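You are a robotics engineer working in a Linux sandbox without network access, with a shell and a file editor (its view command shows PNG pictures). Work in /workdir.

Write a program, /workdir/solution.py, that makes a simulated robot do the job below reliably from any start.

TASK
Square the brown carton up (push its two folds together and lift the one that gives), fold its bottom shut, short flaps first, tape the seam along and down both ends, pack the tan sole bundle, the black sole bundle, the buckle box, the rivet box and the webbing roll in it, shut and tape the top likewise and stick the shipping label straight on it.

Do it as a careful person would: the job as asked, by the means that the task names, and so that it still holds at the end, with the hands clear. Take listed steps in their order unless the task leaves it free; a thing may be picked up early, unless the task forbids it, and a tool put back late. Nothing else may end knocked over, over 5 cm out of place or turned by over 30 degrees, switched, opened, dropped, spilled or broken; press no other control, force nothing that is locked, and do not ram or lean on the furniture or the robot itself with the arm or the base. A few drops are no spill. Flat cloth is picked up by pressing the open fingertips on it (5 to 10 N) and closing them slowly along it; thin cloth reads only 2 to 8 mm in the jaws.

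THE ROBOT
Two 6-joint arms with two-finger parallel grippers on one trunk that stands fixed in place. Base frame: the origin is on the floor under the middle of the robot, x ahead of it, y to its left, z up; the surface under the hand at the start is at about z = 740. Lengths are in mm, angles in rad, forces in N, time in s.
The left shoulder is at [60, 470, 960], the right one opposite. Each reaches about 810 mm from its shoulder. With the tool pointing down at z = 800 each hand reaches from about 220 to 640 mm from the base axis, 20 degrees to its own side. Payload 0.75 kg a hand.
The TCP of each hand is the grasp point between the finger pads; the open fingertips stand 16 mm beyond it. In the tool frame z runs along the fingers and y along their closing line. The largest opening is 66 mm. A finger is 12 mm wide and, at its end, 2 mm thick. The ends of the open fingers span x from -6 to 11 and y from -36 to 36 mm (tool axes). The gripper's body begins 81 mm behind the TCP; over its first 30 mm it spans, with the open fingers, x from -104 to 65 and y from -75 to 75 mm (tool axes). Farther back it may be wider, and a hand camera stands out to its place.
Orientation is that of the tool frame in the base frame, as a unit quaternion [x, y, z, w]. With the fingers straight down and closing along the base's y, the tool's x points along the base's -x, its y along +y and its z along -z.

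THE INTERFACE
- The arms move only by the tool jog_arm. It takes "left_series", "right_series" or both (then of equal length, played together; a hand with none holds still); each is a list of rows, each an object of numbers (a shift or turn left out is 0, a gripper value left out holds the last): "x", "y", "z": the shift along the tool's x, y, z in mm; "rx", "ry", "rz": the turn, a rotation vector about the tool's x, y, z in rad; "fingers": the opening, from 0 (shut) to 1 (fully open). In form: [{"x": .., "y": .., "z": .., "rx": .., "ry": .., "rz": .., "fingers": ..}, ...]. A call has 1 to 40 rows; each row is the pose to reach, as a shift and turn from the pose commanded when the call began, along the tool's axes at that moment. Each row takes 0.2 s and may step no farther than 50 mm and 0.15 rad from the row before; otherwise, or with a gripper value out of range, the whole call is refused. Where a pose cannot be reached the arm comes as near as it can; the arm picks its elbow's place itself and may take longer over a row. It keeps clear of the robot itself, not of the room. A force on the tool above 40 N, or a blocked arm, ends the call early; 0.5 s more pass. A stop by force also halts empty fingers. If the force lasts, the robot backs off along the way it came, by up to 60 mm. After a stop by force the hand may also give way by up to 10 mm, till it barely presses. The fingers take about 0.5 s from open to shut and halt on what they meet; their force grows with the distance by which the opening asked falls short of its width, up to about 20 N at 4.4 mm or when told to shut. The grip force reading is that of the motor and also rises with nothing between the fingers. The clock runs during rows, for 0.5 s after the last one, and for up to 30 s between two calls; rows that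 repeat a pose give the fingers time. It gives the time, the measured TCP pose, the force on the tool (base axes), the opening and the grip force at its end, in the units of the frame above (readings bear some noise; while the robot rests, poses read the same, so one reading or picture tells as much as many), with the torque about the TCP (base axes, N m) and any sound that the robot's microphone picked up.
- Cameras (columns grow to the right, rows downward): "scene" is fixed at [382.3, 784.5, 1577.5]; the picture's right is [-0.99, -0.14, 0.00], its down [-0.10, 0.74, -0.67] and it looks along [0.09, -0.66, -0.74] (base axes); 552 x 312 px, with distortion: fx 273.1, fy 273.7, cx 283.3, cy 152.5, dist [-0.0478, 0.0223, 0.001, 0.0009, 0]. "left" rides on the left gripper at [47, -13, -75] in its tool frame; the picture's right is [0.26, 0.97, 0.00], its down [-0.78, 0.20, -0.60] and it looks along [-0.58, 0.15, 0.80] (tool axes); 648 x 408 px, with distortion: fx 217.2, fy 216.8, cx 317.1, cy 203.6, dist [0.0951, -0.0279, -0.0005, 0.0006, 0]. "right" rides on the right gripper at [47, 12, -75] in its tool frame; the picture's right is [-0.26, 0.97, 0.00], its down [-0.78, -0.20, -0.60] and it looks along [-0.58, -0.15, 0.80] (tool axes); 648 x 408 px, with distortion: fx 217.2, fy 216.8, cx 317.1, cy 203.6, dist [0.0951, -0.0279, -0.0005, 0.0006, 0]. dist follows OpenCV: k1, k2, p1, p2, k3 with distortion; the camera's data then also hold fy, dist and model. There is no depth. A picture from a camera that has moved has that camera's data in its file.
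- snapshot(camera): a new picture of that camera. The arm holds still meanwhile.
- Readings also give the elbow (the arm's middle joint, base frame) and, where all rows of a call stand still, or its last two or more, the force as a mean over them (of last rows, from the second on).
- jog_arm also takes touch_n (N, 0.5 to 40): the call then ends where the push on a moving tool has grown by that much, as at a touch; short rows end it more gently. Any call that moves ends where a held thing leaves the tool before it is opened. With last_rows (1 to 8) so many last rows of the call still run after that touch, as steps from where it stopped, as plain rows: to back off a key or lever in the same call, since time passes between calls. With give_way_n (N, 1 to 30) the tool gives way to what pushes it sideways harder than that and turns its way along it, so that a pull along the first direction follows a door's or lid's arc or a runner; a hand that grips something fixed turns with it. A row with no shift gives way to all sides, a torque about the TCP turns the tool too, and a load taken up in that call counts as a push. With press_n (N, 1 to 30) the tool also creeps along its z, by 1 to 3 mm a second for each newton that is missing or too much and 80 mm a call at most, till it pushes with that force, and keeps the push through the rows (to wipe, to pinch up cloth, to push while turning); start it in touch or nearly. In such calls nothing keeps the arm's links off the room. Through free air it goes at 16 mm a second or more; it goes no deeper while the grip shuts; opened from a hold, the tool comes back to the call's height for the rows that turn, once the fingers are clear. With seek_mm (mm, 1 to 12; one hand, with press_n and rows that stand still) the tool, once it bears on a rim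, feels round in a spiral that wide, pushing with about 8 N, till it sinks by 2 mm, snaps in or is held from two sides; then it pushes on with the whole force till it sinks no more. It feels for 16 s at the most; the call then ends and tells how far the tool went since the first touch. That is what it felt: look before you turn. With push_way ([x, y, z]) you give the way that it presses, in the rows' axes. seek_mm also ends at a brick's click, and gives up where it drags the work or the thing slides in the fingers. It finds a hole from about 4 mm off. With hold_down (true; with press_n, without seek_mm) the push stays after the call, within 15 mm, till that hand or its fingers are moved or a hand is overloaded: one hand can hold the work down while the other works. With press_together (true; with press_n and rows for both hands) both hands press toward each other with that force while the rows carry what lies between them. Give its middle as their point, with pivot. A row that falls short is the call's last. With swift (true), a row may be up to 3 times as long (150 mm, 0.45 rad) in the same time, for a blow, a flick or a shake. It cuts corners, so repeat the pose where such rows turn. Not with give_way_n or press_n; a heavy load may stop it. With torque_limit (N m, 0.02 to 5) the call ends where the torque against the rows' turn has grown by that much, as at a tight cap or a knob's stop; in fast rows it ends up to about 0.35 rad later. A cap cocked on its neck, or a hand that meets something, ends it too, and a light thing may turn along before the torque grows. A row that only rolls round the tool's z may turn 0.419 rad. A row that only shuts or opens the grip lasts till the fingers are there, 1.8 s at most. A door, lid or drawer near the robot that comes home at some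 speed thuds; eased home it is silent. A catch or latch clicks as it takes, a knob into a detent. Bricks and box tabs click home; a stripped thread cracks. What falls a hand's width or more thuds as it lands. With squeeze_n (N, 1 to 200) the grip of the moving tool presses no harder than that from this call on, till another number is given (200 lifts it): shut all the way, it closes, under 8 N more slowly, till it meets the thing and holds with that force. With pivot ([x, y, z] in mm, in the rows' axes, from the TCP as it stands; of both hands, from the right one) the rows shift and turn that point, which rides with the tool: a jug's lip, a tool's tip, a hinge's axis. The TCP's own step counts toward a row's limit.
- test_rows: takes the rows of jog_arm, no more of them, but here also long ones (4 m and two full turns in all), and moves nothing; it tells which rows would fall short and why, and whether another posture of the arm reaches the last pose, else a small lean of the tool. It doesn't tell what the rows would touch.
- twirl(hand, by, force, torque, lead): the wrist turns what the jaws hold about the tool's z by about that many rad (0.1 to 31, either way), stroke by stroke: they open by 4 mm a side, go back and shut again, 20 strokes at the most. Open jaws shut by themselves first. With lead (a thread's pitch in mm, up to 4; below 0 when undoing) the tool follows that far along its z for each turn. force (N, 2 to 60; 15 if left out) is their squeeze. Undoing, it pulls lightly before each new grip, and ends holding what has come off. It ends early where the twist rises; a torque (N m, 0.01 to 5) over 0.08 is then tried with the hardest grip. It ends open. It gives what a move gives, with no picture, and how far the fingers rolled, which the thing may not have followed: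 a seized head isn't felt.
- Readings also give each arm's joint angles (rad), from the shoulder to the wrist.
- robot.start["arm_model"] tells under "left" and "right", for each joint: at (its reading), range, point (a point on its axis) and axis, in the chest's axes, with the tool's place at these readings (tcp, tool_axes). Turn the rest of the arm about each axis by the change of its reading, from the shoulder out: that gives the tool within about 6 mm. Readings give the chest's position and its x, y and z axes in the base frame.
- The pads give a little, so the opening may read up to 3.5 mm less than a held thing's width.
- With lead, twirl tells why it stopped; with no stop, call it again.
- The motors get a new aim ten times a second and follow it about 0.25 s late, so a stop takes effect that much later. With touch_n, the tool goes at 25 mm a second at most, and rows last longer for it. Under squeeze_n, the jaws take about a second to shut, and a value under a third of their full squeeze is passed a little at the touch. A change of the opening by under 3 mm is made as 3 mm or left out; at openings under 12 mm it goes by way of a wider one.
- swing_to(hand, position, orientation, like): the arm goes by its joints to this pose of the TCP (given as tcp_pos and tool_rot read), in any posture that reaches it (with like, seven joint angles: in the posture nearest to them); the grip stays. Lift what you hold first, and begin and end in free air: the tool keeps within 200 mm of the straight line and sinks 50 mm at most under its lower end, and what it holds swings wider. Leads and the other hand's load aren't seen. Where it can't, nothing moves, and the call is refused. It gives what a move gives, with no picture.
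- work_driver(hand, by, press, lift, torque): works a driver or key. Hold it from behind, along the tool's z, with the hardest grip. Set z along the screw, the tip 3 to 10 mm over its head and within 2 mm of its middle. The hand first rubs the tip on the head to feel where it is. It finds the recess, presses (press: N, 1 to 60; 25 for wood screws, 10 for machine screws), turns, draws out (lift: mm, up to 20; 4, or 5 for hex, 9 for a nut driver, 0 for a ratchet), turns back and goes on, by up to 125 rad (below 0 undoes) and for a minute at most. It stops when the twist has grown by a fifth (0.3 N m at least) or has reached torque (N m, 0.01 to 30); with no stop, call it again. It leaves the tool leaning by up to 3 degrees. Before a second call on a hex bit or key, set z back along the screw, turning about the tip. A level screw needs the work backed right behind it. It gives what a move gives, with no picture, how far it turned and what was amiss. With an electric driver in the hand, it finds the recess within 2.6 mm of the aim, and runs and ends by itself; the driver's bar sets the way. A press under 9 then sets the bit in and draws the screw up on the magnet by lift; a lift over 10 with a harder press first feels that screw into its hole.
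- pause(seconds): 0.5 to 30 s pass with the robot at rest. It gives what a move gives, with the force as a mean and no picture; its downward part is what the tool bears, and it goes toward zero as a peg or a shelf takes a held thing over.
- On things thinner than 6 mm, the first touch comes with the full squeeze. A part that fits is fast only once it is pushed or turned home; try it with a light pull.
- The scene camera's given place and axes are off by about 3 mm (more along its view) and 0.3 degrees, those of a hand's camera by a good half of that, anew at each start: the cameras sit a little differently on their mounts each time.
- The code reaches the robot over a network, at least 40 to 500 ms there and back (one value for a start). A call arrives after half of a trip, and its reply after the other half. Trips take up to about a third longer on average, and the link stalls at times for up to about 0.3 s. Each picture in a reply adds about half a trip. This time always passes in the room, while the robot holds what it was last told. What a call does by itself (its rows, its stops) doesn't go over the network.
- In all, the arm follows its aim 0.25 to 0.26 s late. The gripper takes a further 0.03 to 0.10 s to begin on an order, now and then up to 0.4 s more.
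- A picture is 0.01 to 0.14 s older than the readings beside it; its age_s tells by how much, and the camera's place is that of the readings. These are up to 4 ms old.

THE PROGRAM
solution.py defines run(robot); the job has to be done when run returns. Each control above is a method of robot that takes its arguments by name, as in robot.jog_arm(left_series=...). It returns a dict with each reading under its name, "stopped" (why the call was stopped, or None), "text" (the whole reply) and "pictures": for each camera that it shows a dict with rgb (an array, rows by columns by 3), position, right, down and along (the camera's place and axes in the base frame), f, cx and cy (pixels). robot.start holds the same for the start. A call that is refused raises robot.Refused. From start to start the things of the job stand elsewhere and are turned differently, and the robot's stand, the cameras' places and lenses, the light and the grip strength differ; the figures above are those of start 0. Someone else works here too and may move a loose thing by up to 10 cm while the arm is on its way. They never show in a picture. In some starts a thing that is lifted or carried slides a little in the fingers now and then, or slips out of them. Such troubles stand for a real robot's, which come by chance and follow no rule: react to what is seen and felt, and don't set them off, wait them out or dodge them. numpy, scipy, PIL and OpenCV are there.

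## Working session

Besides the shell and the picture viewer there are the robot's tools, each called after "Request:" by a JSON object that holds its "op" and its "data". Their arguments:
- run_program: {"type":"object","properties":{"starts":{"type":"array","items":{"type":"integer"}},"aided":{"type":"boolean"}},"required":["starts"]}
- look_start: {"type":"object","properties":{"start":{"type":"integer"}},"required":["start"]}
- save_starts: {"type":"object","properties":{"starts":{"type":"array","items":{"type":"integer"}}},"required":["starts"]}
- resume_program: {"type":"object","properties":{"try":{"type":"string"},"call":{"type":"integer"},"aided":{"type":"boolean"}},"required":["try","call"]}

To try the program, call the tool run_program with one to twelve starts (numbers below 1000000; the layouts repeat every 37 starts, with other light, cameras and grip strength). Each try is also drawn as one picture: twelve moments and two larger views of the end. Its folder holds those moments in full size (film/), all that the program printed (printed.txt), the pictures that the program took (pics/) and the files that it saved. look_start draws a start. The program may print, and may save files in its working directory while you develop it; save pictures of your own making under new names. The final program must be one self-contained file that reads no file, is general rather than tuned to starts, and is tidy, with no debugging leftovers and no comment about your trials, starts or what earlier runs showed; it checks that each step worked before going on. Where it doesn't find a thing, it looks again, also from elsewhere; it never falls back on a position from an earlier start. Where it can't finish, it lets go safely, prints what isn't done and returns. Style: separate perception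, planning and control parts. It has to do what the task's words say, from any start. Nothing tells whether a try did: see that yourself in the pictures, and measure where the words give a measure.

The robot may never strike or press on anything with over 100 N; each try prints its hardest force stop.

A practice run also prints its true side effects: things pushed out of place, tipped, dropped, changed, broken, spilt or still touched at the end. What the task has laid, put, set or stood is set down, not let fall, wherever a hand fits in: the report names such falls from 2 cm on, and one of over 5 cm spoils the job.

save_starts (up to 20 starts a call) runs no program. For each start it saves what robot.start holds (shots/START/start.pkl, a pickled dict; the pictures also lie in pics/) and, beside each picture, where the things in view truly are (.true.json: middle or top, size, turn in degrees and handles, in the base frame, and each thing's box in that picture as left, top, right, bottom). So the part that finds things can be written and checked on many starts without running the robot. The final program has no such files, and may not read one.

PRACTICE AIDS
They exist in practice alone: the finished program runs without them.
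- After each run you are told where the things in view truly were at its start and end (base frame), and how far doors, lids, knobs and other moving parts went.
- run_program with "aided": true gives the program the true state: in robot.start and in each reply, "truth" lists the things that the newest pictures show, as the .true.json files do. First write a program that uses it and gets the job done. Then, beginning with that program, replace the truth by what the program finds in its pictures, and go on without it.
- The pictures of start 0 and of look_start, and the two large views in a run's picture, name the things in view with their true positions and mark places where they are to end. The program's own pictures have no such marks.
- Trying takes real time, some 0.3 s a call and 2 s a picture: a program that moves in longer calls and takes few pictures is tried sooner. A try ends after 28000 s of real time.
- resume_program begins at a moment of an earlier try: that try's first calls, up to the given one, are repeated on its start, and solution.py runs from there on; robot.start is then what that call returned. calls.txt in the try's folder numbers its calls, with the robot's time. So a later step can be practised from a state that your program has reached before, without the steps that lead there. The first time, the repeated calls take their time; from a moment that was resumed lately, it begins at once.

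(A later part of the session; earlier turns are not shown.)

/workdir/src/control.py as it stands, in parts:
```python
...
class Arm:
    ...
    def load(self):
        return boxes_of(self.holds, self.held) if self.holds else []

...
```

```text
truly, at the start (base frame, mm): brown carton middle [389.0, 127.0, 742.0], turned -94.0 degrees; tan sole bundle middle [424.0, -239.0, 768.0], turned -78.0 degrees; brown carton inside top [344.0, 131.0, 823.0], turned -94.0 degrees; black sole bundle middle [439.0, -328.0, 768.0], turned -78.0 degrees; buckle box middle [576.0, -206.0, 767.0], turned -85.0 degrees; rivet box middle [588.0, -283.0, 765.0], turned -85.0 degrees; webbing roll middle [587.0, -367.0, 761.0], turned -81.0 degrees; shipping label middle [526.0, 506.0, 824.0], turned -89.0 degrees; brown carton back wall middle [378.0, -32.0, 751.0], turned to 178.0 degrees (shut 90.0, open 0.0); brown carton back top flap middle [469.0, -38.0, 751.0], turned to 0.0 degrees (shut 90.0, open 0.0); brown carton back bottom flap middle [287.0, -26.0, 751.0], turned to 0.0 degrees (shut 90.0, open 0.0); sample board middle [500.0, -303.0, 744.0], turned -81.0 degrees; brown carton left bottom flap middle [304.0, 164.0, 748.0], turned to 0.0 degrees (shut 90.0, open 0.0); brown carton front bottom flap middle [298.0, 134.0, 742.0], turned to 0.0 degrees (shut 90.0, open 0.0); brown carton left wall middle [391.0, 158.0, 748.0], turned to 2.0 degrees (shut 90.0, open 0.0); brown carton front top flap middle [480.0, 121.0, 742.0], turned to 0.0 degrees (shut 90.0, open 0.0)
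truly, at the end (base frame, mm): brown carton middle [449.0, -72.0, 792.0], turned -130.0 degrees; shipping label middle [354.0, 3.0, 845.0], turned -39.0 degrees; red tape gun middle [460.0, 358.0, 778.0], turned 2.0 degrees; tape and label board middle [462.0, 430.0, 744.0], turned -89.0 degrees; sample board middle [500.0, -303.0, 744.0], turned -81.0 degrees; brown carton right top flap middle [341.0, -74.0, 839.0], turned to 90.0 degrees (shut 90.0, open 0.0); label feeder middle [552.0, 506.0, 786.0], turned -89.0 degrees; brown carton right wall middle [314.0, -105.0, 792.0], turned to 90.1 degrees (shut 90.0, open 0.0); brown carton front top flap middle [418.0, -46.0, 843.0], turned to 90.3 degrees (shut 90.0, open 0.0); brown carton left top flap middle [432.0, 35.0, 839.0], turned to 90.0 degrees (shut 90.0, open 0.0); brown carton back top flap middle [355.0, 7.0, 843.0], turned to 90.2 degrees (shut 90.0, open 0.0); brown carton left wall middle [458.0, 67.0, 792.0], turned to 90.1 degrees (shut 90.0, open 0.0); brown carton back wall middle [323.0, 33.0, 792.0], turned to 89.9 degrees (shut 90.0, open 0.0)
truly, parts that move: brown carton back wall turns from 90 (shut) to 0 (open) degrees: 178 at the start, 45 to 178 on the way, 89.9 at the end; brown carton back top flap turns from 90 (shut) to 0 (open) degrees: 0 at the start, -78.9 to 90.3 on the way, 90.2 at the end; brown carton back bottom flap turns from 90 (shut) to 0 (open) degrees: 0 at the start, -6.2 to 90.3 on the way, 90 at the end; brown carton left bottom flap turns from 90 (shut) to 0 (open) degrees: 0 at the start, 0 to 135.7 on the way, 89.7 at the end; brown carton front bottom flap turns from 90 (shut) to 0 (open) degrees: 0 at the start, -0.4 to 90.3 on the way, 90.1 at the end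; brown carton left wall turns from 90 (shut) to 0 (open) degrees: 2 at the start, 2 to 135 on the way, 90.1 at the end; brown carton front top flap turns from 90 (shut) to 0 (open) degrees: 0 at the start, -75.9 to 90.3 on the way, 90.3 at the end; brown carton left top flap turns from 90 (shut) to 0 (open) degrees: 0 at the start, 0 to 135.7 on the way, 90 at the end

start 431: the program ran to its end; ended at 1405 s after 732 calls; force stops 0; side effects: none; picture: runs/097_start431/film.png
truly, at the start (base frame, mm): tan sole bundle middle [475.0, -300.0, 768.0], turned -83.0 degrees; brown carton inside top [409.0, 24.0, 823.0], turned -87.0 degrees; black sole bundle middle [481.0, -390.0, 768.0], turned -83.0 degrees; buckle box middle [629.0, -282.0, 767.0], turned -90.0 degrees; rivet box middle [634.0, -360.0, 765.0], turned -90.0 degrees; webbing roll middle [625.0, -444.0, 761.0], turned -86.0 degrees; shipping label middle [575.0, 410.0, 824.0], turned -90.0 degrees; brown carton right bottom flap middle [375.0, -168.0, 745.0], turned to -0.0 degrees (shut 90.0, open 0.0); sample board middle [544.0, -371.0, 744.0], turned -86.0 degrees; brown carton back wall middle [461.0, -134.0, 751.0], turned to 178.0 degrees (shut 90.0, open 0.0); brown carton back bottom flap middle [370.0, -138.0, 751.0], turned to 0.0 degrees (shut 90.0, open 0.0); brown carton left bottom flap middle [365.0, 52.0, 748.0], turned to 0.0 degrees (shut 90.0, open 0.0); brown carton front bottom flap middle [363.0, 22.0, 742.0], turned to 0.0 degrees (shut 90.0, open 0.0); brown carton back top flap middle [552.0, -130.0, 751.0], turned to 0.0 degrees (shut 90.0, open 0.0); brown carton left wall middle [453.0, 56.0, 748.0], turned to 2.0 degrees (shut 90.0,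 open 0.0); brown carton left top flap middle [540.0, 60.0, 748.0], turned to 0.0 degrees (shut 90.0, open 0.0)
truly, at the end (base frame, mm): brown carton middle [441.0, -70.0, 792.0], turned -124.0 degrees; shipping label middle [338.0, -4.0, 845.0], turned -34.0 degrees; brown carton right top flap middle [334.0, -84.0, 839.0], turned to 90.0 degrees (shut 90.0, open 0.0); red tape gun middle [505.0, 261.0, 778.0], turned 0.0 degrees; tape and label board middle [510.0, 335.0, 744.0], turned -90.0 degrees; brown carton right wall middle [311.0, -117.0, 792.0], turned to 90.2 degrees (shut 90.0, open 0.0); sample board middle [544.0, -371.0, 744.0], turned -86.0 degrees; label feeder middle [601.0, 410.0, 786.0], turned -90.0 degrees; brown carton front top flap middle [408.0, -48.0, 843.0], turned to 90.3 degrees (shut 90.0, open 0.0); brown carton left top flap middle [413.0, 35.0, 839.0], turned to 90.0 degrees (shut 90.0, open 0.0); brown carton left wall middle [436.0, 68.0, 792.0], turned to 90.2 degrees (shut 90.0, open 0.0); brown carton back top flap middle [340.0, -1.0, 843.0], turned to 90.2 degrees (shut 90.0, open 0.0)
truly, parts that move: brown carton right bottom flap turns from 90 (shut) to 0 (open) degrees: -0 at the start, -0 to 138.1 on the way, 89.7 at the end; brown carton back wall turns from 90 (shut) to 0 (open) degrees: 178 at the start, 45 to 178 on the way, 89.8 at the end; brown carton back bottom flap turns from 90 (shut) to 0 (open) degrees: 0 at the start, -5.2 to 90.3 on the way, 90 at the end; brown carton left bottom flap turns from 90 (shut) to 0 (open) degrees: 0 at the start, 0 to 134.7 on the way, 89.7 at the end; brown carton front bottom flap turns from 90 (shut) to 0 (open) degrees: 0 at the start, -1.3 to 90.3 on the way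, 90 at the end; brown carton back top flap turns from 90 (shut) to 0 (open) degrees: 0 at the start, -77.7 to 90.3 on the way, 90.2 at the end; brown carton left wall turns from 90 (shut) to 0 (open) degrees: 2 at the start, 2 to 135 on the way, 90.2 at the end; brown carton left top flap turns from 90 (shut) to 0 (open) degrees: 0 at the start, 0 to 134.7 on the way, 90 at the end

start 434: the program ran to its end; ended at 1347 s after 715 calls; force stops 0; side effects: none; picture: runs/097_start434/film.png
truly, at the start (base frame, mm): brown carton middle [471.0, 93.0, 742.0], turned -93.0 degrees; tan sole bundle middle [479.0, -243.0, 768.0], turned -95.0 degrees; brown carton inside top [427.0, 96.0, 823.0], turned -93.0 degrees; black sole bundle middle [466.0, -332.0, 768.0], turned -95.0 degrees; buckle box middle [633.0, -257.0, 767.0], turned -102.0 degrees; rivet box middle [623.0, -334.0, 765.0], turned -102.0 degrees; webbing roll middle [596.0, -414.0, 761.0], turned -98.0 degrees; shipping label middle [595.0, 449.0, 824.0], turned -96.0 degrees; brown carton left bottom flap middle [386.0, 128.0, 748.0], turned to 0.0 degrees (shut 90.0, open 0.0); brown carton front bottom flap middle [380.0, 98.0, 742.0], turned to 0.0 degrees (shut 90.0, open 0.0); brown carton left wall middle [473.0, 123.0, 748.0], turned to 2.0 degrees (shut 90.0, open 0.0); brown carton back bottom flap middle [372.0, -62.0, 751.0], turned to 0.0 degrees (shut 90.0, open 0.0); brown carton back wall middle [463.0, -66.0, 751.0], turned to 178.0 degrees (shut 90.0, open 0.0); brown carton left top flap middle [560.0, 119.0, 748.0], turned to 0.0 degrees (shut 90.0, open 0.0); red tape gun middle [509.0, 307.0, 778.0], turned -6.0 degrees; brown carton front top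 flap middle [563.0, 89.0, 742.0], turned to 0.0 degrees (shut 90.0, open 0.0)
truly, at the end (base frame, mm): brown carton middle [447.0, -72.0, 792.0], turned -125.0 degrees; shipping label middle [345.0, -5.0, 845.0], turned -35.0 degrees; red tape gun middle [511.0, 307.0, 778.0], turned -5.0 degrees; tape and label board middle [523.0, 381.0, 744.0], turned -96.0 degrees; brown carton right top flap middle [339.0, -83.0, 839.0], turned to 90.0 degrees (shut 90.0, open 0.0); brown carton right wall middle [315.0, -116.0, 792.0], turned to 90.1 degrees (shut 90.0, open 0.0); sample board middle [533.0, -327.0, 744.0], turned -98.0 degrees; brown carton front top flap middle [414.0, -49.0, 843.0], turned to 90.3 degrees (shut 90.0, open 0.0); label feeder middle [621.0, 447.0, 786.0], turned -96.0 degrees; brown carton left top flap middle [421.0, 34.0, 839.0], turned to 90.0 degrees (shut 90.0, open 0.0); brown carton left wall middle [445.0, 67.0, 792.0], turned to 90.1 degrees (shut 90.0, open 0.0); brown carton back top flap middle [347.0, -1.0, 843.0], turned to 90.2 degrees (shut 90.0, open 0.0); brown carton back wall middle [313.0, 23.0, 792.0], turned to 89.9 degrees (shut 90.0, open 0.0)
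truly, parts that move: brown carton left bottom flap turns from 90 (shut) to 0 (open) degrees: 0 at the start, 0 to 134.2 on the way, 89.8 at the end; brown carton front bottom flap turns from 90 (shut) to 0 (open) degrees: 0 at the start, -1.4 to 90.3 on the way, 90.1 at the end; brown carton left wall turns from 90 (shut) to 0 (open) degrees: 2 at the start, 2 to 135 on the way, 90.1 at the end; brown carton back bottom flap turns from 90 (shut) to 0 (open) degrees: 0 at the start, -6.3 to 90.3 on the way, 90 at the end; brown carton back wall turns from 90 (shut) to 0 (open) degrees: 178 at the start, 45 to 178 on the way, 89.9 at the end; brown carton left top flap turns from 90 (shut) to 0 (open) degrees: 0 at the start, 0 to 134.9 on the way, 90 at the end; brown carton front top flap turns from 90 (shut) to 0 (open) degrees: 0 at the start, -76.3 to 90.3 on the way, 90.3 at the end; brown carton right bottom flap turns from 90 (shut) to 0 (open) degrees: -0 at the start, -0.1 to 135.2 on the way, 89.7 at the end

start 437: the program ran to its end; ended at 1283 s after 748 calls; force stops 0; side effects: none; picture: runs/097_start437/film.png
truly, at the start (base frame, mm): tan sole bundle middle [404.0, -336.0, 768.0], turned -91.0 degrees; brown carton inside top [366.0, 6.0, 823.0], turned -86.0 degrees; black sole bundle middle [398.0, -426.0, 768.0], turned -91.0 degrees; buckle box middle [559.0, -338.0, 767.0], turned -98.0 degrees; rivet box middle [554.0, -416.0, 765.0], turned -98.0 degrees; webbing roll middle [533.0, -498.0, 761.0], turned -94.0 degrees; shipping label middle [525.0, 360.0, 824.0], turned -90.0 degrees; brown carton left bottom flap middle [321.0, 33.0, 748.0], turned to 0.0 degrees (shut 90.0, open 0.0); brown carton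 left wall middle [409.0, 39.0, 748.0], turned to 2.0 degrees (shut 90.0, open 0.0); brown carton front bottom flap middle [320.0, 2.0, 742.0], turned to 0.0 degrees (shut 90.0, open 0.0); brown carton left top flap middle [496.0, 45.0, 748.0], turned to 0.0 degrees (shut 90.0, open 0.0); brown carton front top flap middle [502.0, 15.0, 742.0], turned to 0.0 degrees (shut 90.0, open 0.0); brown carton back bottom flap middle [331.0, -157.0, 751.0], turned to 0.0 degrees (shut 90.0, open 0.0); brown carton back wall middle [422.0, -151.0, 751.0], turned to 178.0 degrees (shut 90.0, open 0.0); brown carton right bottom flap middle [337.0, -187.0, 745.0], turned to -0.0 degrees (shut 90.0, open 0.0); red tape gun middle [454.0, 210.0, 778.0], turned 0.0 degrees
truly, at the end (base frame, mm): brown carton middle [451.0, -98.0, 792.0], turned -136.0 degrees; shipping label middle [369.0, -11.0, 845.0], turned -46.0 degrees; sample board middle [463.0, -415.0, 744.0], turned -94.0 degrees; label feeder middle [551.0, 360.0, 786.0], turned -90.0 degrees; tape and label board middle [460.0, 285.0, 744.0], turned -90.0 degrees; red tape gun middle [455.0, 214.0, 778.0], turned 2.0 degrees; brown carton right top flap middle [343.0, -89.0, 839.0], turned to 90.0 degrees (shut 90.0, open 0.0); brown carton right wall middle [314.0, -117.0, 792.0], turned to 89.9 degrees (shut 90.0, open 0.0); brown carton front top flap middle [423.0, -69.0, 843.0], turned to 90.3 degrees (shut 90.0, open 0.0); brown carton back top flap middle [365.0, -10.0, 843.0], turned to 90.2 degrees (shut 90.0, open 0.0); brown carton left top flap middle [445.0, 10.0, 839.0], turned to 90.0 degrees (shut 90.0, open 0.0)
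truly, parts that move: brown carton left bottom flap turns from 90 (shut) to 0 (open) degrees: 0 at the start, -0.9 to 132.6 on the way, 89.8 at the end; brown carton left wall turns from 90 (shut) to 0 (open) degrees: 2 at the start, 2 to 135 on the way, 89.9 at the end; brown carton front bottom flap turns from 90 (shut) to 0 (open) degrees: 0 at the start, -0.7 to 90.3 on the way, 90 at the end; brown carton left top flap turns from 90 (shut) to 0 (open) degrees: 0 at the start, 0 to 134.1 on the way, 90 at the end; brown carton front top flap turns from 90 (shut) to 0 (open) degrees: 0 at the start, -69.2 to 90.3 on the way, 90.3 at the end; brown carton back bottom flap turns from 90 (shut) to 0 (open) degrees: 0 at the start, -5.4 to 90.3 on the way, 90 at the end; brown carton back wall turns from 90 (shut) to 0 (open) degrees: 178 at the start, 45 to 178 on the way, 90.1 at the end; brown carton right bottom flap turns from 90 (shut) to 0 (open) degrees: -0 at the start, -0 to 141.3 on the way, 89.7 at the end

start 440: the program ran to its end; ended at 1287 s after 759 calls; force stops 0; side effects: none; picture: runs/097_start440/film.png
truly, at the start (base frame, mm): tan sole bundle middle [408.0, -193.0, 768.0], turned -87.0 degrees; brown carton inside top [354.0, 138.0, 823.0], turned -96.0 degrees; black sole bundle middle [409.0, -283.0, 768.0], turned -87.0 degrees; buckle box middle [563.0, -184.0, 767.0], turned -94.0 degrees; rivet box middle [564.0, -262.0, 765.0], turned -94.0 degrees; webbing roll middle [549.0, -345.0, 761.0], turned -90.0 degrees; shipping label middle [549.0, 515.0, 824.0], turned -85.0 degrees; brown carton left bottom flap middle [315.0, 173.0, 748.0], turned to 0.0 degrees (shut 90.0, open 0.0); brown carton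 front bottom flap middle [308.0, 143.0, 742.0], turned to 0.0 degrees (shut 90.0, open 0.0); brown carton back bottom flap middle [291.0, -16.0, 751.0], turned to 0.0 degrees (shut 90.0, open 0.0); brown carton left wall middle [402.0, 163.0, 748.0], turned to 2.0 degrees (shut 90.0, open 0.0); brown carton back wall middle [382.0, -25.0, 751.0], turned to 178.0 degrees (shut 90.0, open 0.0); brown carton right wall middle [378.0, -56.0, 745.0], turned to 2.0 degrees (shut 90.0, open 0.0); brown carton left top flap middle [489.0, 154.0, 748.0], turned to 0.0 degrees (shut 90.0, open 0.0); brown carton front top flap middle [489.0, 124.0, 742.0], turned to 0.0 degrees (shut 90.0, open 0.0); brown carton back top flap middle [472.0, -35.0, 751.0], turned to 0.0 degrees (shut 90.0, open 0.0)
truly, at the end (base frame, mm): brown carton middle [443.0, -59.0, 792.0], turned -127.0 degrees; shipping label middle [346.0, 9.0, 845.0], turned -37.0 degrees; red tape gun middle [492.0, 365.0, 778.0], turned 6.0 degrees; tape and label board middle [490.0, 435.0, 744.0], turned -85.0 degrees; sample board middle [474.0, -268.0, 744.0], turned -90.0 degrees; brown carton right top flap middle [334.0, -68.0, 839.0], turned to 90.0 degrees (shut 90.0, open 0.0); brown carton right wall middle [310.0, -101.0, 792.0], turned to 89.0 degrees (shut 90.0, open 0.0); label feeder middle [575.0, 517.0, 786.0], turned -85.0 degrees; brown carton left top flap middle [420.0, 45.0, 839.0], turned to 90.0 degrees (shut 90.0, open 0.0); brown carton left wall middle [444.0, 78.0, 792.0], turned to 89.0 degrees (shut 90.0, open 0.0); brown carton front top flap middle [411.0, -35.0, 843.0], turned to 90.3 degrees (shut 90.0, open 0.0); brown carton back top flap middle [343.0, 12.0, 843.0],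 turned to 90.2 degrees (shut 90.0, open 0.0); brown carton back wall middle [310.0, 37.0, 792.0], turned to 91.0 degrees (shut 90.0, open 0.0)
truly, parts that move: brown carton left bottom flap turns from 90 (shut) to 0 (open) degrees: 0 at the start, -0.1 to 137.5 on the way, 89.7 at the end; brown carton front bottom flap turns from 90 (shut) to 0 (open) degrees: 0 at the start, -0.8 to 90.3 on the way, 90.1 at the end; brown carton back bottom flap turns from 90 (shut) to 0 (open) degrees: 0 at the start, -6.2 to 90.3 on the way, 90 at the end; brown carton left wall turns from 90 (shut) to 0 (open) degrees: 2 at the start, 2 to 135 on the way, 89 at the end; brown carton back wall turns from 90 (shut) to 0 (open) degrees: 178 at the start, 45 to 178 on the way, 91 at the end; brown carton right wall turns from 90 (shut) to 0 (open) degrees: 2 at the start, 2 to 92.5 on the way, 89 at the end; brown carton left top flap turns from 90 (shut) to 0 (open) degrees: 0 at the start, 0 to 135.5 on the way, 90 at the end; brown carton front top flap turns from 90 (shut) to 0 (open) degrees: 0 at the start, -76 to 90.3 on the way, 90.3 at the end
Trouble: a move was stopped: stopped in row 5 (right hand): the held thing left the tool; the commanded pose is now the measured one

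start 442: the program ran to its end; ended at 1501 s after 835 calls; force stops 0; side effects: none; picture: runs/097_start442/film.png
truly, at the start (base frame, mm): tan sole bundle middle [405.0, -327.0, 768.0], turned -85.0 degrees; brown carton inside top [443.0, 19.0, 823.0], turned -96.0 degrees; black sole bundle middle [407.0, -417.0, 768.0], turned -85.0 degrees; buckle box middle [560.0, -315.0, 767.0], turned -92.0 degrees; rivet box middle [562.0, -393.0, 765.0], turned -92.0 degrees; webbing roll middle [549.0, -477.0, 761.0], turned -88.0 degrees; shipping label middle [525.0, 360.0, 824.0], turned -90.0 degrees; brown carton left bottom flap middle [403.0, 53.0, 748.0], turned to 0.0 degrees (shut 90.0, open 0.0); brown carton front bottom flap middle [396.0, 24.0, 742.0], turned to 0.0 degrees (shut 90.0, open 0.0); sample board middle [472.0, -401.0, 744.0], turned -88.0 degrees; brown carton left wall middle [490.0, 44.0, 748.0], turned to 2.0 degrees (shut 90.0, open 0.0); red tape gun middle [454.0, 210.0, 778.0], turned 0.0 degrees; brown carton right bottom flap middle [379.0, -166.0, 745.0], turned to -0.0 degrees (shut 90.0, open 0.0); brown carton right wall middle [466.0, -175.0, 745.0], turned to 2.0 degrees (shut 90.0, open 0.0); brown carton back bottom flap middle [379.0, -135.0, 751.0], turned to 0.0 degrees (shut 90.0, open 0.0); brown carton back wall middle [469.0, -145.0, 751.0], turned to 178.0 degrees (shut 90.0, open 0.0)
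truly, at the end (base frame, mm): brown carton middle [447.0, -96.0, 792.0], turned -132.0 degrees; shipping label middle [357.0, -15.0, 845.0], turned -42.0 degrees; sample board middle [472.0, -401.0, 744.0], turned -88.0 degrees; tape and label board middle [460.0, 285.0, 744.0], turned -90.0 degrees; label feeder middle [551.0, 360.0, 786.0], turned -90.0 degrees; red tape gun middle [457.0, 213.0, 778.0], turned 1.0 degrees; brown carton right top flap middle [339.0, -95.0, 839.0], turned to 90.0 degrees (shut 90.0, open 0.0); brown carton right wall middle [311.0, -125.0, 792.0], turned to 90.0 degrees (shut 90.0, open 0.0); brown carton front top flap middle [417.0, -69.0, 843.0], turned to 90.3 degrees (shut 90.0, open 0.0); brown carton back top flap middle [356.0, -14.0, 843.0], turned to 90.2 degrees (shut 90.0, open 0.0); brown carton left top flap middle [434.0, 11.0, 839.0], turned to 90.0 degrees (shut 90.0, open 0.0)
truly, parts that move: brown carton left bottom flap turns from 90 (shut) to 0 (open) degrees: 0 at the start, 0 to 131.7 on the way, 89.7 at the end; brown carton front bottom flap turns from 90 (shut) to 0 (open) degrees: 0 at the start, -0.5 to 90.3 on the way, 90 at the end; brown carton left wall turns from 90 (shut) to 0 (open) degrees: 2 at the start, 2 to 135 on the way, 90 at the end; brown carton right bottom flap turns from 90 (shut) to 0 (open) degrees: -0 at the start, -0 to 140.5 on the way, 89.7 at the end; brown carton right wall turns from 90 (shut) to 0 (open) degrees: 2 at the start, 2 to 92.3 on the way, 90 at the end; brown carton back bottom flap turns from 90 (shut) to 0 (open) degrees: 0 at the start, -6.1 to 90.3 on the way, 90 at the end; brown carton back wall turns from 90 (shut) to 0 (open) degrees: 178 at the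 start, 45 to 178 on the way, 90 at the end; brown carton back top flap turns from 90 (shut) to 0 (open) degrees: 0 at the start, -75.2 to 90.3 on the way, 90.2 at the end
Trouble: the left arm cannot reach [ 278. -149. 1107.]
Trouble: the fingers have missed the buckle box
```

View /workdir/runs/097_start408/film.png

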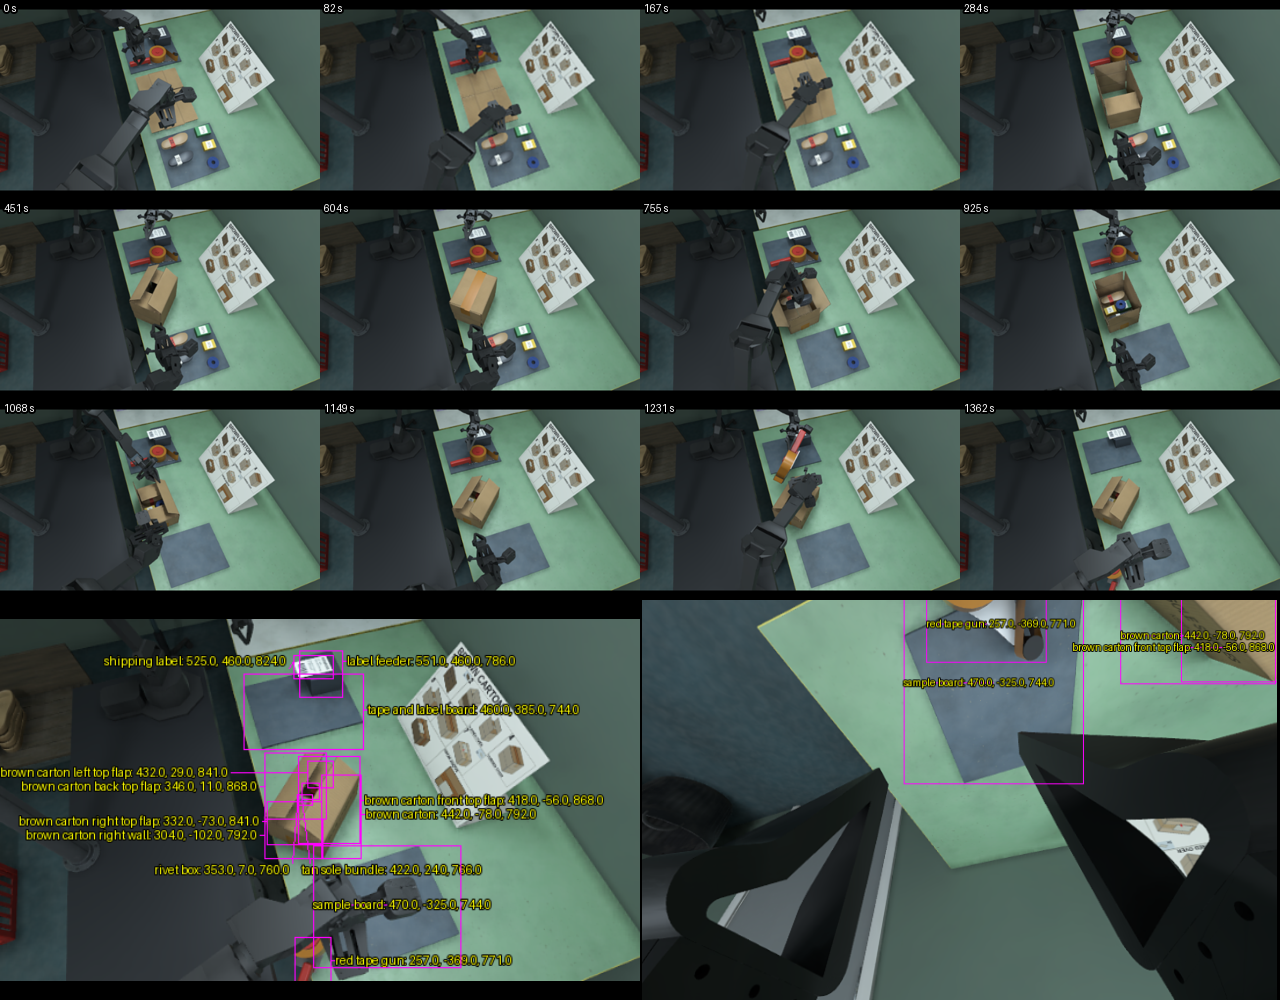

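```bash
cd /workdir && cat > pics.py <<'E'
"""pics.py RUN lo hi [cams] [width] : montage of a final run's pictures"""
import cv2,glob,numpy as np,sys,os
run,lo,hi=sys.argv[1],int(sys.argv[2]),int(sys.argv[3]); cams=sys.argv[4] if len(sys.argv)>4 else 'lrs'; W=int(sys.argv[5]) if len(sys.argv)>5 else 324
fs=sorted(glob.glob(f'/workdir/runs/{run}/pics/*.png'),key=lambda p:int(os.path.basename(p).split('_')[0]))
fs=[f for f in fs if lo<=int(os.path.basename(f).split('_')[0])<=hi and os.path.basename(f).split('_')[1][0] in cams]
print([os.path.basename(f)[:-4] for f in fs]); H=W*408//648; c=max(1,1300//W)
ims=[cv2.putText(cv2.resize(cv2.imread(f),(W,H),interpolation=cv2.INTER_AREA),os.path.basename(f)[:-4],(3,H-4),0,.5,(0,255,255),1) for f in fs][:24]
while len(ims)%c: ims.append(ims[0]*0)
cv2.imwrite('/workdir/v/a.png',np.vstack([np.hstack(ims[i:i+c]) for i in range(0,len(ims),c)]))
E
python3 pics.py 097_start408 590 700; tail -110 runs/097_start408/calls.txt | awk '{printf "%s %s %s; ", $1,$2,substr($4,1,4)}' | cut -c1-2500
```

```text
['604_left', '605_right', '606_scene', '612_left', '613_right', '614_scene', '623_left', '624_right', '625_scene', '628_left', '630_left', '638_right', '640_right', '654_left', '655_right', '656_scene', '658_right', '660_right', '663_right', '664_scene', '680_left', '681_right', '682_scene', '684_left', '686_left', '688_left', '690_left', '692_left', '694_left', '696_left', '698_left']
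586 1144.9 jog_; 587 1147.6 jog_; 588 1147.9 snap; 589 1148.4 snap; 590 1148.9 snap; 591 1157.4 jog_; 592 1158.4 jog_; 593 1158.7 snap; 594 1160.7 jog_; 595 1161.0 snap; 596 1162.9 jog_; 597 1164.3 jog_; 598 1165.8 jog_; 599 1167.0 jog_; 600 1176.0 jog_; 601 1177.6 jog_; 602 1181.2 jog_; 603 1181.5 snap; 604 1184.3 jog_; 605 1184.7 snap; 606 1187.0 jog_; 607 1188.2 jog_; 608 1189.7 jog_; 609 1192.0 paus; 610 1193.1 jog_; 611 1194.2 jog_; 612 1195.2 jog_; 613 1202.5 jog_; 614 1204.0 jog_; 615 1205.0 swin; 616 1211.6 jog_; 617 1214.8 jog_; 618 1215.1 snap; 619 1215.6 snap; 620 1216.1 snap; 621 1219.7 jog_; 622 1220.0 snap; 623 1222.8 jog_; 624 1223.1 snap; 625 1229.3 jog_; 626 1230.4 jog_; 627 1230.7 snap; 628 1231.2 snap; 629 1234.4 jog_; 630 1236.5 jog_; 631 1244.9 jog_; 632 1247.3 jog_; 633 1248.4 swin; 634 1251.8 jog_; 635 1252.8 jog_; 636 1255.3 jog_; 637 1256.5 jog_; 638 1258.0 jog_; 639 1260.3 paus; 640 1261.8 jog_; 641 1263.2 jog_; 642 1267.1 jog_; 643 1271.5 jog_; 644 1271.8 snap; 645 1272.3 snap; 646 1272.8 snap; 647 1278.8 jog_; 648 1279.1 snap; 649 1281.9 jog_; 650 1282.3 snap; 651 1285.7 jog_; 652 1286.0 snap; 653 1289.1 jog_; 654 1289.5 snap; 655 1294.0 jog_; 656 1294.3 snap; 657 1297.1 jog_; 658 1297.5 snap; 659 1299.9 jog_; 660 1300.2 snap; 661 1303.4 jog_; 662 1303.8 snap; 663 1305.1 jog_; 664 1306.3 jog_; 665 1307.8 jog_; 666 1309.0 jog_; 667 1310.4 jog_; 668 1316.4 jog_; 669 1317.7 jog_; 670 1318.2 snap; 671 1318.7 snap; 672 1319.2 snap; 673 1323.0 jog_; 674 1323.4 snap; 675 1326.2 jog_; 676 1326.5 snap; 677 1330.1 jog_; 678 1330.5 snap; 679 1333.5 jog_; 680 1333.8 snap; 681 1338.4 jog_; 682 1338.7 snap; 683 1341.6 jog_; 684 1341.9 snap; 685 1344.3 jog_; 686 1344.6 snap; 687 1347.6 jog_; 688 1348.0 snap; 689 1349.3 jog_; 690 1350.5 jog_; 691 1352.0 jog_;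 692 1353.2 jog_; 693 1354.6 jog_; 694 1358.7 jog_; 695 1362.3 jog_; 
```

```bash
cd /workdir && python3 pics.py 097_start408 626 670 lrs 432; sed -n '/^def gun_in_hand/,/^def /p' src/percept.py; grep -n "GUN_GRIP\|def lifting_way" src/*.py | head; sed -n '/^def lifting_way/,/^def /p' src/plan.py; sed -n '/^GUN_GRIP/,+3p' src/plan.py
```

```text
['628_left', '630_left', '638_right', '640_right', '654_left', '655_right', '656_scene', '658_right', '660_right', '663_right', '664_scene']
def gun_in_hand(views, T):
    """The pose of the held gun, which may have slid or twisted between the fingers, or None if it is not near T."""
    def slid(start, p):
        return T @ shift(start[0] + p[0] - 175, 0, p[1]) @ ry(start[1] + p[2]) @ shift(175)

    def model(start, p):
        gun = slid(start, p)
        roll = [block(gun @ shift(-107, 60) @ rz(turn), (-53.5, -9.4, -24), (53.5, 9.4, 24)) for turn in range(0, 180, 20)]
        return [('orange', roll), looks_of('gun', gun)[1]]

    fits = [(start, *fit(views, partial(model, start), np.zeros(3), vec(5, 3, 5), (16, 10, 6, 3, 3)))
            for start in product((0, 12, -12, 24, 36), (0, 7, -7))]
    start, p, tally = max(fits, key=lambda found: found[2][..., 1].sum())
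    looked, agreed = tally.sum(axis=(0, 1))
    return slid(start, p) @ shift(-3, 0, -3) if agreed >= max(10, 0.27 * looked) else None  # boxes overstate rounded parts


def search_things(views, names, bench, middle):
src/dev_old.py:101:    U=L.pose@inv(GUN_GRIP); t=spy.now.get('red tape gun'); B=inv(b.rim)@U
src/dev_old.py:102:    s=f'{spy.n:3d} {tag} roller {B[:3,3].round()} lean {np.degrees(np.arctan2(-B[0,0],-B[2,0])):.0f} lag{(U[:3,3]-(L.goal@inv(GUN_GRIP))[:3,3]).round()} F{(inv(b.rim)[:3,:3]@L.force).round()} w{L.width:.1f}'
src/job.py:748:            pick_up(rig, 'left', 'gun', lambda: (np.eye(4), GUN_GRIP), 46, 200)
src/plan.py:458:GUN_GRIP = tool((-172, 33, -12), (sin(35), 0, -cos(35)), (1, 0, 0))
src/plan.py:461:def lifting_way(bench, name, lying, grip):
src/plan.py:490:    return (carton.legs or carton.x > 365) and ease('left', [carton.rim @ T @ GUN_GRIP for T in ways], [], 22) > 0.1
src/plan.py:499:    gun, hand = ([box for T in guns for box in boxes(T)] for boxes in (partial(boxes_of, 'gun'), lambda T: hand_boxes(T @ GUN_GRIP, 22)))
def lifting_way(bench, name, lying, grip):
    """The hand's way up with a thing.

    Lying flat in the air the gun would twist in the fingers, so it is raised on its nose and then carried upright."""
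    if name != 'gun':
        return [shift(z=48) @ lying @ grip]

    upright = level(420, bench.carton.y + 310, 45, 900) @ gun_at(0, 0, 0) @ grip

    def way(turn, about):
        raised = [lying @ shift(184 * cos(pitch) - 172 - pitch / 2, 33, -29) @ shift(-about) @ rz(turn * min(1, pitch / 21))
                  @ shift(about) @ ry(pitch) @ shift(-12, -33, 29) @ grip for pitch in range(0, 57, 7)]
        return raised + [frame(between(raised[-1], upright, 0.25)[:3, :3], raised[-1][:3, 3] + (-20, 15, 100)), upright]

    gun = place(inv(grip), np.concatenate([skin(box, 15.0) for box in boxes_of('gun', np.eye(4))]))
    others = bench.things('gun') + bench.carton.solids()
    ways = [way(turn, about) for turn in (20, 35, 0, -6, 50) for about in (60, 0, 120, 184)]
    return choose('left', [way for way in ways if min(gap(place(T, gun), others) for T in way[2:]) > 5],
                  lambda way: way[1:], others, 22, what='raise the gun')


def gun_at(along, height, lean):
GUN_GRIP = tool((-172, 33, -12), (sin(35), 0, -cos(35)), (1, 0, 0))


def lifting_way(bench, name, lying, grip):
```

View /workdir/v/a.png

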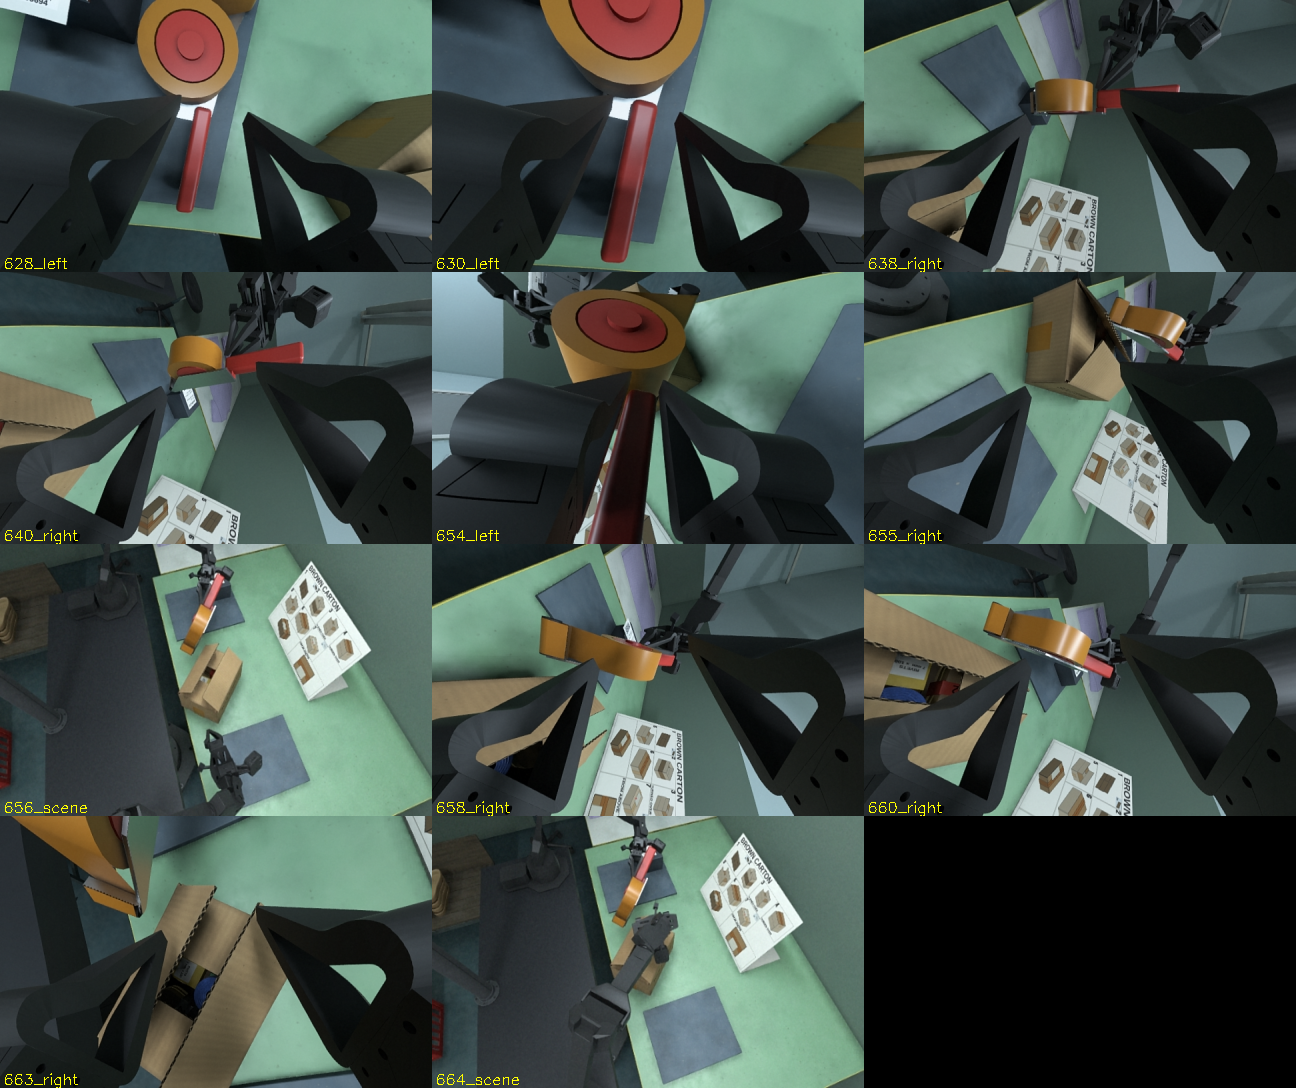

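```bash
cd /workdir && python3 - <<'E'
import glob,json,os,cv2,numpy as np
run='097_start408'
fs=sorted(glob.glob(f'runs/{run}/pics/*_right.png'))
lv=[f for f in fs if abs(json.load(open(f[:-4]+'.json'))['along'][2])<0.42 and int(os.path.basename(f)[:3])>60]
print(lv)
ims=[cv2.putText(cv2.resize(cv2.imread(f)[30:260,170:520],None,fx=1.8,fy=1.8,interpolation=cv2.INTER_CUBIC),os.path.basename(f),(3,20),0,.6,(0,255,255),1) for f in lv if int(os.path.basename(f)[:3]) not in (655,)][:4]
while len(ims)%2: ims.append(ims[0]*0)
cv2.imwrite('v/a.png',np.vstack([np.hstack(ims[i:i+2]) for i in range(0,len(ims),2)]))
E
cat src/dev.py | head -150
```

```text
['runs/097_start408/pics/170_right.png', 'runs/097_start408/pics/210_right.png', 'runs/097_start408/pics/245_right.png', 'runs/097_start408/pics/271_right.png', 'runs/097_start408/pics/333_right.png', 'runs/097_start408/pics/537_right.png', 'runs/097_start408/pics/580_right.png', 'runs/097_start408/pics/638_right.png', 'runs/097_start408/pics/640_right.png', 'runs/097_start408/pics/658_right.png', 'runs/097_start408/pics/660_right.png']


import pickle, os, sys, time, traceback
from copy import deepcopy
np.set_printoptions(precision=1, suppress=True, linewidth=250)
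RESUME, MOCK, AID, UNTIL, main = None, False, False, 99, None
T0 = time.time()
def log(*a):
    line = f'{spy.n:4d} {spy.t:4.0f}s {(time.time() - T0) / 60:4.1f}m ' + ' '.join(map(str, a))
    if MOCK == 2: print(line)
    open('log.txt', 'a').write(line + '\n')
def say(*a):
    log(*a)
    if MOCK != 2: print(spy.n, *a)
class Spy:
    """dev proxy: counts calls, logs replies and state"""
    def __init__(s, robot):
        s.r = robot; s.Refused = robot.Refused; s.start = robot.start; s.n = 0; s.t = 0; s.truth = {}; s.log = []; s.rig = None; s.now = {}; s.tag = ''; s.shear = 2.0; s.inhand = {}
    def see(s, r, name):
        s.now = {t['name']: t for t in r.get('truth', [])}; s.t = r.get('t', s.t)
        held = [{'gun': 'red tape gun', 'label': 'shipping label'}.get(a.holds, a.holds) for a in s.rig.arms.values()] if s.rig else []
        for n, t in s.now.items():
            if n in s.truth and n not in held and not n.startswith('brown') and 'centre' in t and not (s.rig.bench and n in s.rig.bench.packed):
                d = np.subtract(t['centre'], s.truth[n]['centre'])
                if np.linalg.norm(d) > 4: log('   MOVED', n, d, t['centre'], t['yaw'], t['tilt'])
        for h, a in s.rig.arms.items() if s.rig and 'left_joint angles' in r else ():
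            t = s.now.get({'gun': 'red tape gun'}.get(a.holds, a.holds))
            if not a.holds: s.inhand.pop(h, None)
            elif t:
                U = inv(forward(h, np.delete(r[h + '_joint angles'], 2) + a.offset)); p = place(U, t['centre'])
                if h not in s.inhand or np.linalg.norm(p - s.inhand[h]) > 5 and not a.push.any(): log('   INHAND', a.holds, (p - place(a.held, (-141, 50, 0) if a.holds == 'gun' else (0, 0, GOODS[a.holds][2] / 2))).round(), 'tilt', t['tilt'], 'w', r[h + '_grip_width']); s.inhand[h] = p
        s.truth.update(s.now)
        if MOCK: return
        pics = r.get('pictures', {})
        for c, p in pics.items(): cv2.imwrite(f'p{s.n:03d}_{c}.png', np.ascontiguousarray(p['rgb'][:, :, ::-1]))
        e = {k: v for k, v in r.items() if k != 'pictures'}
        e['cams'] = {c: {k: v for k, v in p.items() if k != 'rgb'} for c, p in pics.items()}
        s.log.append(dict(n=s.n, name=name, tag=s.tag, reply=e, state=state() if s.rig and (pics or name != 'snapshot') else None))
        extra = [l for l in r.get('text', '').split('\n') if not l.startswith(('t:', 'left_', 'right_', 'chest', 'left joints', 'right joints', 'taken'))]
        extra = [l for l in extra if l and not (l.startswith('stops so far') and not r['stopped'])]
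        if extra and name != 'start': log('   !!', ' / '.join(extra)[:230])
    def __getattr__(s, name):
        def call(**kw):
            r = getattr(s.r, name)(**kw); s.n += 1; s.see(r, name); return r
        return call
def plain(c): return (type(c).__name__, c.x, c.y, c.yaw, c.shear, c.legs, dict(c.flaps))
def unplain(p): return globals()[p[0]](*p[1:])
def state():
    b = g.bench and dict(g.bench.__dict__, views=None, seen_at=None, carton=plain(g.bench.carton), last_seen=plain(g.bench.last_seen))
    return deepcopy(dict(bench=b, arms={h: a.__dict__ for h, a in g.arms.items()}, eyes={k: v for k, v in g.eyes.__dict__.items() if k != 'arms'}, stands=STANDS))
def restore(g, st):
    for h, d in st['arms'].items(): g.arms[h].__dict__.update(deepcopy(d))
    g.eyes.__dict__.update(st['eyes']); STANDS.update(st['stands'])
    if st['bench']:
        g.bench = object.__new__(Bench); g.bench.taken = {}; g.bench.__dict__.update(deepcopy(st['bench']), carton=unplain(st['bench']['carton']), last_seen=unplain(st['bench']['last_seen']))
def mark(name):
    if not MOCK: pickle.dump(dict(n=spy.n, state=state(), truth=spy.truth, step=spy.step), open(f'mark_{name}.pkl', 'wb')); pickle.dump(spy.log, open('log.pkl', 'wb'))
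def show(*sides, tag=''):
    log(tag, *[f'{h[0]} tip{tip_of(a.pose).round().astype(int)} lag{a.lag.round().astype(int)} F{a.force.round().astype(int)} w{a.width:.0f}' for h in sides for a in [g.arms[h]]])
def ang(T=None):
    for n, t in (spy.now if T is None else T).items():
        if n.endswith(('left wall', 'right wall')): return t['now']
        if n.endswith('back wall'): return 180 - t['now']
    return -1
def tcarton(T=None):
    """true carton frame from truth entries"""
    T = spy.now if T is None else T
    a = ang(T)
    if a < 0: a = spy.shear
    spy.shear = a
    fl = {(n.split()[3], n.split()[2]): t['now'] for n, t in T.items() if n.endswith('flap')}
    pl = carton_plates(a, fl); A, B, U, V = [], [], [], []
    ys = dict(front=(0, 1, 0), left=(0, -cos(a), sin(a)), back=(0, -1, 0), right=(0, cos(a), -sin(a)))
    for n, t in T.items():
        w = n.split()
        if n == 'brown carton': A.append(pl['front'].mean(0)); B.append(t['centre'])
        elif n.endswith('wall') and w[0] == 'brown': A.append(pl[w[2]].mean(0)); B.append(t['centre']); U.append((-1, 0, 0)); V.append(t['axis'])
        elif n.endswith('flap'): A.append(pl[w[3], w[2]].mean(0)); B.append(t['centre']); U.append(vec(*ys[w[2]]) * (1 if w[3] == 'bottom' else -1)); V.append(t['axis'])
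    if len(A) < 2: return None
    A, B = np.array(A), np.array(B, float)
    M = (B - B.mean(0)).T @ (A - A.mean(0)) + 3000 * np.array(V).T @ np.array(U)
    u, _, vt = np.linalg.svd(M); Rm = u @ np.diag([1, 1, np.linalg.det(u @ vt)]) @ vt
    return frame(Rm, B.mean(0) - Rm @ A.mean(0))
def tbox(T=None):
    """carton from truth"""
    C = tcarton(T)
    if C is None: return None
    a = spy.shear; m = place(C, tube_middle(a)); up = 'bottom' if C[2, 0] < 0 else 'top'
    if abs(C[2, 0]) < 0.7: c = Tube(*C[:2, 3], heading(C), a); c.tilt = np.degrees(np.arccos(min(1, C[2, 2]))); c.up = C[2, 3] - 740; return c
    fl = {n.split()[2]: t['now'] for n, t in spy.truth.items() if n.endswith(up + ' flap')}
    yaw = np.degrees(np.arctan2(C[1, 1], C[0, 1])); fl = {**dict.fromkeys(WALLS, 0.0), **fl}
    if up == 'top': fl = dict(fl, front=fl['back'], back=fl['front']); a = 180 - a
    if abs(wrap(yaw - 70)) > 90: yaw = wrap(yaw + 180); fl = dict(front=fl['back'], back=fl['front'], left=fl['right'], right=fl['left'])
    c = Carton(m[0], m[1], yaw, a, up == 'bottom', fl); c.tilt = np.degrees(np.arccos(min(1, abs(C[2, 0])))); c.up = m[2] - c.middle[2]; return c
def tell(c):
    if c is None: return '-'
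    return (f"{'T' if isinstance(c, Tube) else 'L' if c.legs else 'U'} {c.x:.0f},{c.y:.0f} h{c.yaw:.1f} sh{c.shear:.0f} " + ('' if isinstance(c, Tube) else ' '.join(f'{k[0]}{c.flaps[k]:.0f}' for k in WALLS))
            + (f' tilt{c.tilt:.0f} up{c.up:.0f}' if hasattr(c, 'tilt') and (c.tilt > 1.5 or abs(c.up) > 2) else ''))
def tthing(n, T=None):
    t = (spy.truth if T is None else T).get({'gun': 'red tape gun', 'label': 'shipping label'}.get(n, n))
    if t is None: return None
    if n == 'gun': return level(*t['centre'][:2], t['yaw'], 778) @ shift(141, -50, 0)
    return level(*t['centre'][:2], t['yaw'] + 90, t['centre'][2] - (GOODS[n][2] / 2 if n in GOODS else 0))
def off(n, A):
    B = tthing(n)
    if A is None or B is None: return 'none' if A is None else f'{A[:3, 3].round()} {heading(A):.0f}'
    at = (-141, 50, 0) if n == 'gun' else (0, 0, 0)
    return np.r_[place(A, at) - place(B, at), 0 if 'roll' in n else wrap(heading(A) - heading(B), 180)].round().astype(int).tolist()
def pg():
    """believed and true roller place in the rim frame"""
    L, b = g.arms['left'], g.bench.carton
    U = L.pose @ L.held; t = spy.now.get('red tape gun'); B = inv(b.rim) @ U
    s = f'   roller {B[:3,3].round()} lean {np.degrees(np.arctan2(-B[0,0],-B[2,0])):.0f} lag{(inv(b.rim)[:3,:3]@(U[:3,3]-(L.goal@L.held)[:3,3])).round()} F{(inv(b.rim)[:3,:3]@L.force).round()} w{L.width:.1f}'
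    c = tbox()
    if t and c:
        c0, h = (place(inv(c.rim), p) for p in (t['centre'], t['handles'][0])); d = h - c0; l = np.degrees(np.arctan2(d[0], d[2]) - np.arctan2(18, 93))
        s += f" TRUE {(c0-gun_at(0,0,l)[:3,:3]@(-141,50,0)).round()} lean {l:.0f} {tell(c)}"
    log(s)
def wrapped(name, before=None, after=None, owner=None):
    f = getattr(owner, name) if owner else globals()[name]
    def w(*a, **k):
        if before: before(*a, **k)
        r = f(*a, **k)
        if after:
            r2 = after(r, *a, **k); r = r if r2 is None else r2
        return r
    setattr(owner, name, w) if owner else globals().__setitem__(name, w)
def instrument():
    for n in ('shift_flat open_tube stand_carton bend fold_short_flap fold_long_flaps flip pick_up put_back put_in peel_label lay_label wipe_label recover look_for').split():
        def before(rig, *a, n=n, **k):
            spy.tag = n; mark(f'{spy.n}'); log('>', n, *[x if isinstance(x, (str, tuple)) else tell(x) for x in a if isinstance(x, (str, tuple, Carton))])
        wrapped(n, before, lambda r, *a, **k: None if MOCK else log('  done', tell(tbox())))
    wrapped('plan_flip', None, lambda r, b, c, goal: log('   flip to', tell(goal), r[1], f'{r[2]:.2f}'))
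    wrapped('choose_hand', None, lambda r, o, poses, obst, w, what: log('   grip', r[0], r[1][1][:3, 2].round(2), r[1][1][:3, 3].round(), r[1][1][:3, 0].round(1), f'ease {ease(r[0], poses(r[1]), obst, w):.2f}'))
    wrapped('choose', None, lambda r, *a, **k: log('   lean', r) if k.get('what') == 'bend the tube' else None)
    wrapped('plan_long_flaps', None, lambda r, *a: log('   longs', r[0], [(round(np.degrees(np.arcsin(abs(G[0][1, 2])))), *G[1:3]) for G in r[1].values()], r[2]))
    for n in ('choose_both',):
        wrapped(n, None, lambda r, *a, **k: log('   chose', str(r if isinstance(r, dict) else r[0])[:110]) if 'array' not in str(r if isinstance(r, dict) else r[0]) else None)
    if MOCK: return
    def found(r, views, expected):
        t = tbox(); log(f'  SEEN {tell(r[0])} ({r[1]:.2f}) TRUE {tell(t)}')
        if t and AID:
            c = r[0]; e = [np.hypot(c.x - t.x, c.y - t.y) / 8, abs(wrap(c.yaw - t.yaw)) / 4, abs(c.shear - t.shear) / 8] + [abs(c.flaps[k] - t.flaps[k]) / 8 for k in LONG] + [(c.flaps[k] > 50) != (t.flaps[k] > 50) for k in SHORT]
            if max(e) >= 1 or r[1] <= 0.55 or type(c) != type(t) or c.legs != t.legs: say('AIDED carton'); return t, 1.0
    wrapped('find_carton', None, found)
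    wrapped('shut_flaps', None, lambda r, t: log('   SHUT', tell(t.bench.carton), 'TRUE', tell(tbox())), Taping)
    def refined(r, views, n, T, *a):
        log('  refine', n, off(n, r), 'from', off(n, T))
    wrapped('refine', None, refined)
    wrapped('lies_in', None, lambda r, v, c, n: log('   in', n, r, (spy.truth[n]['centre'], spy.truth[n]['tilt']) if n in spy.truth else ''))
```

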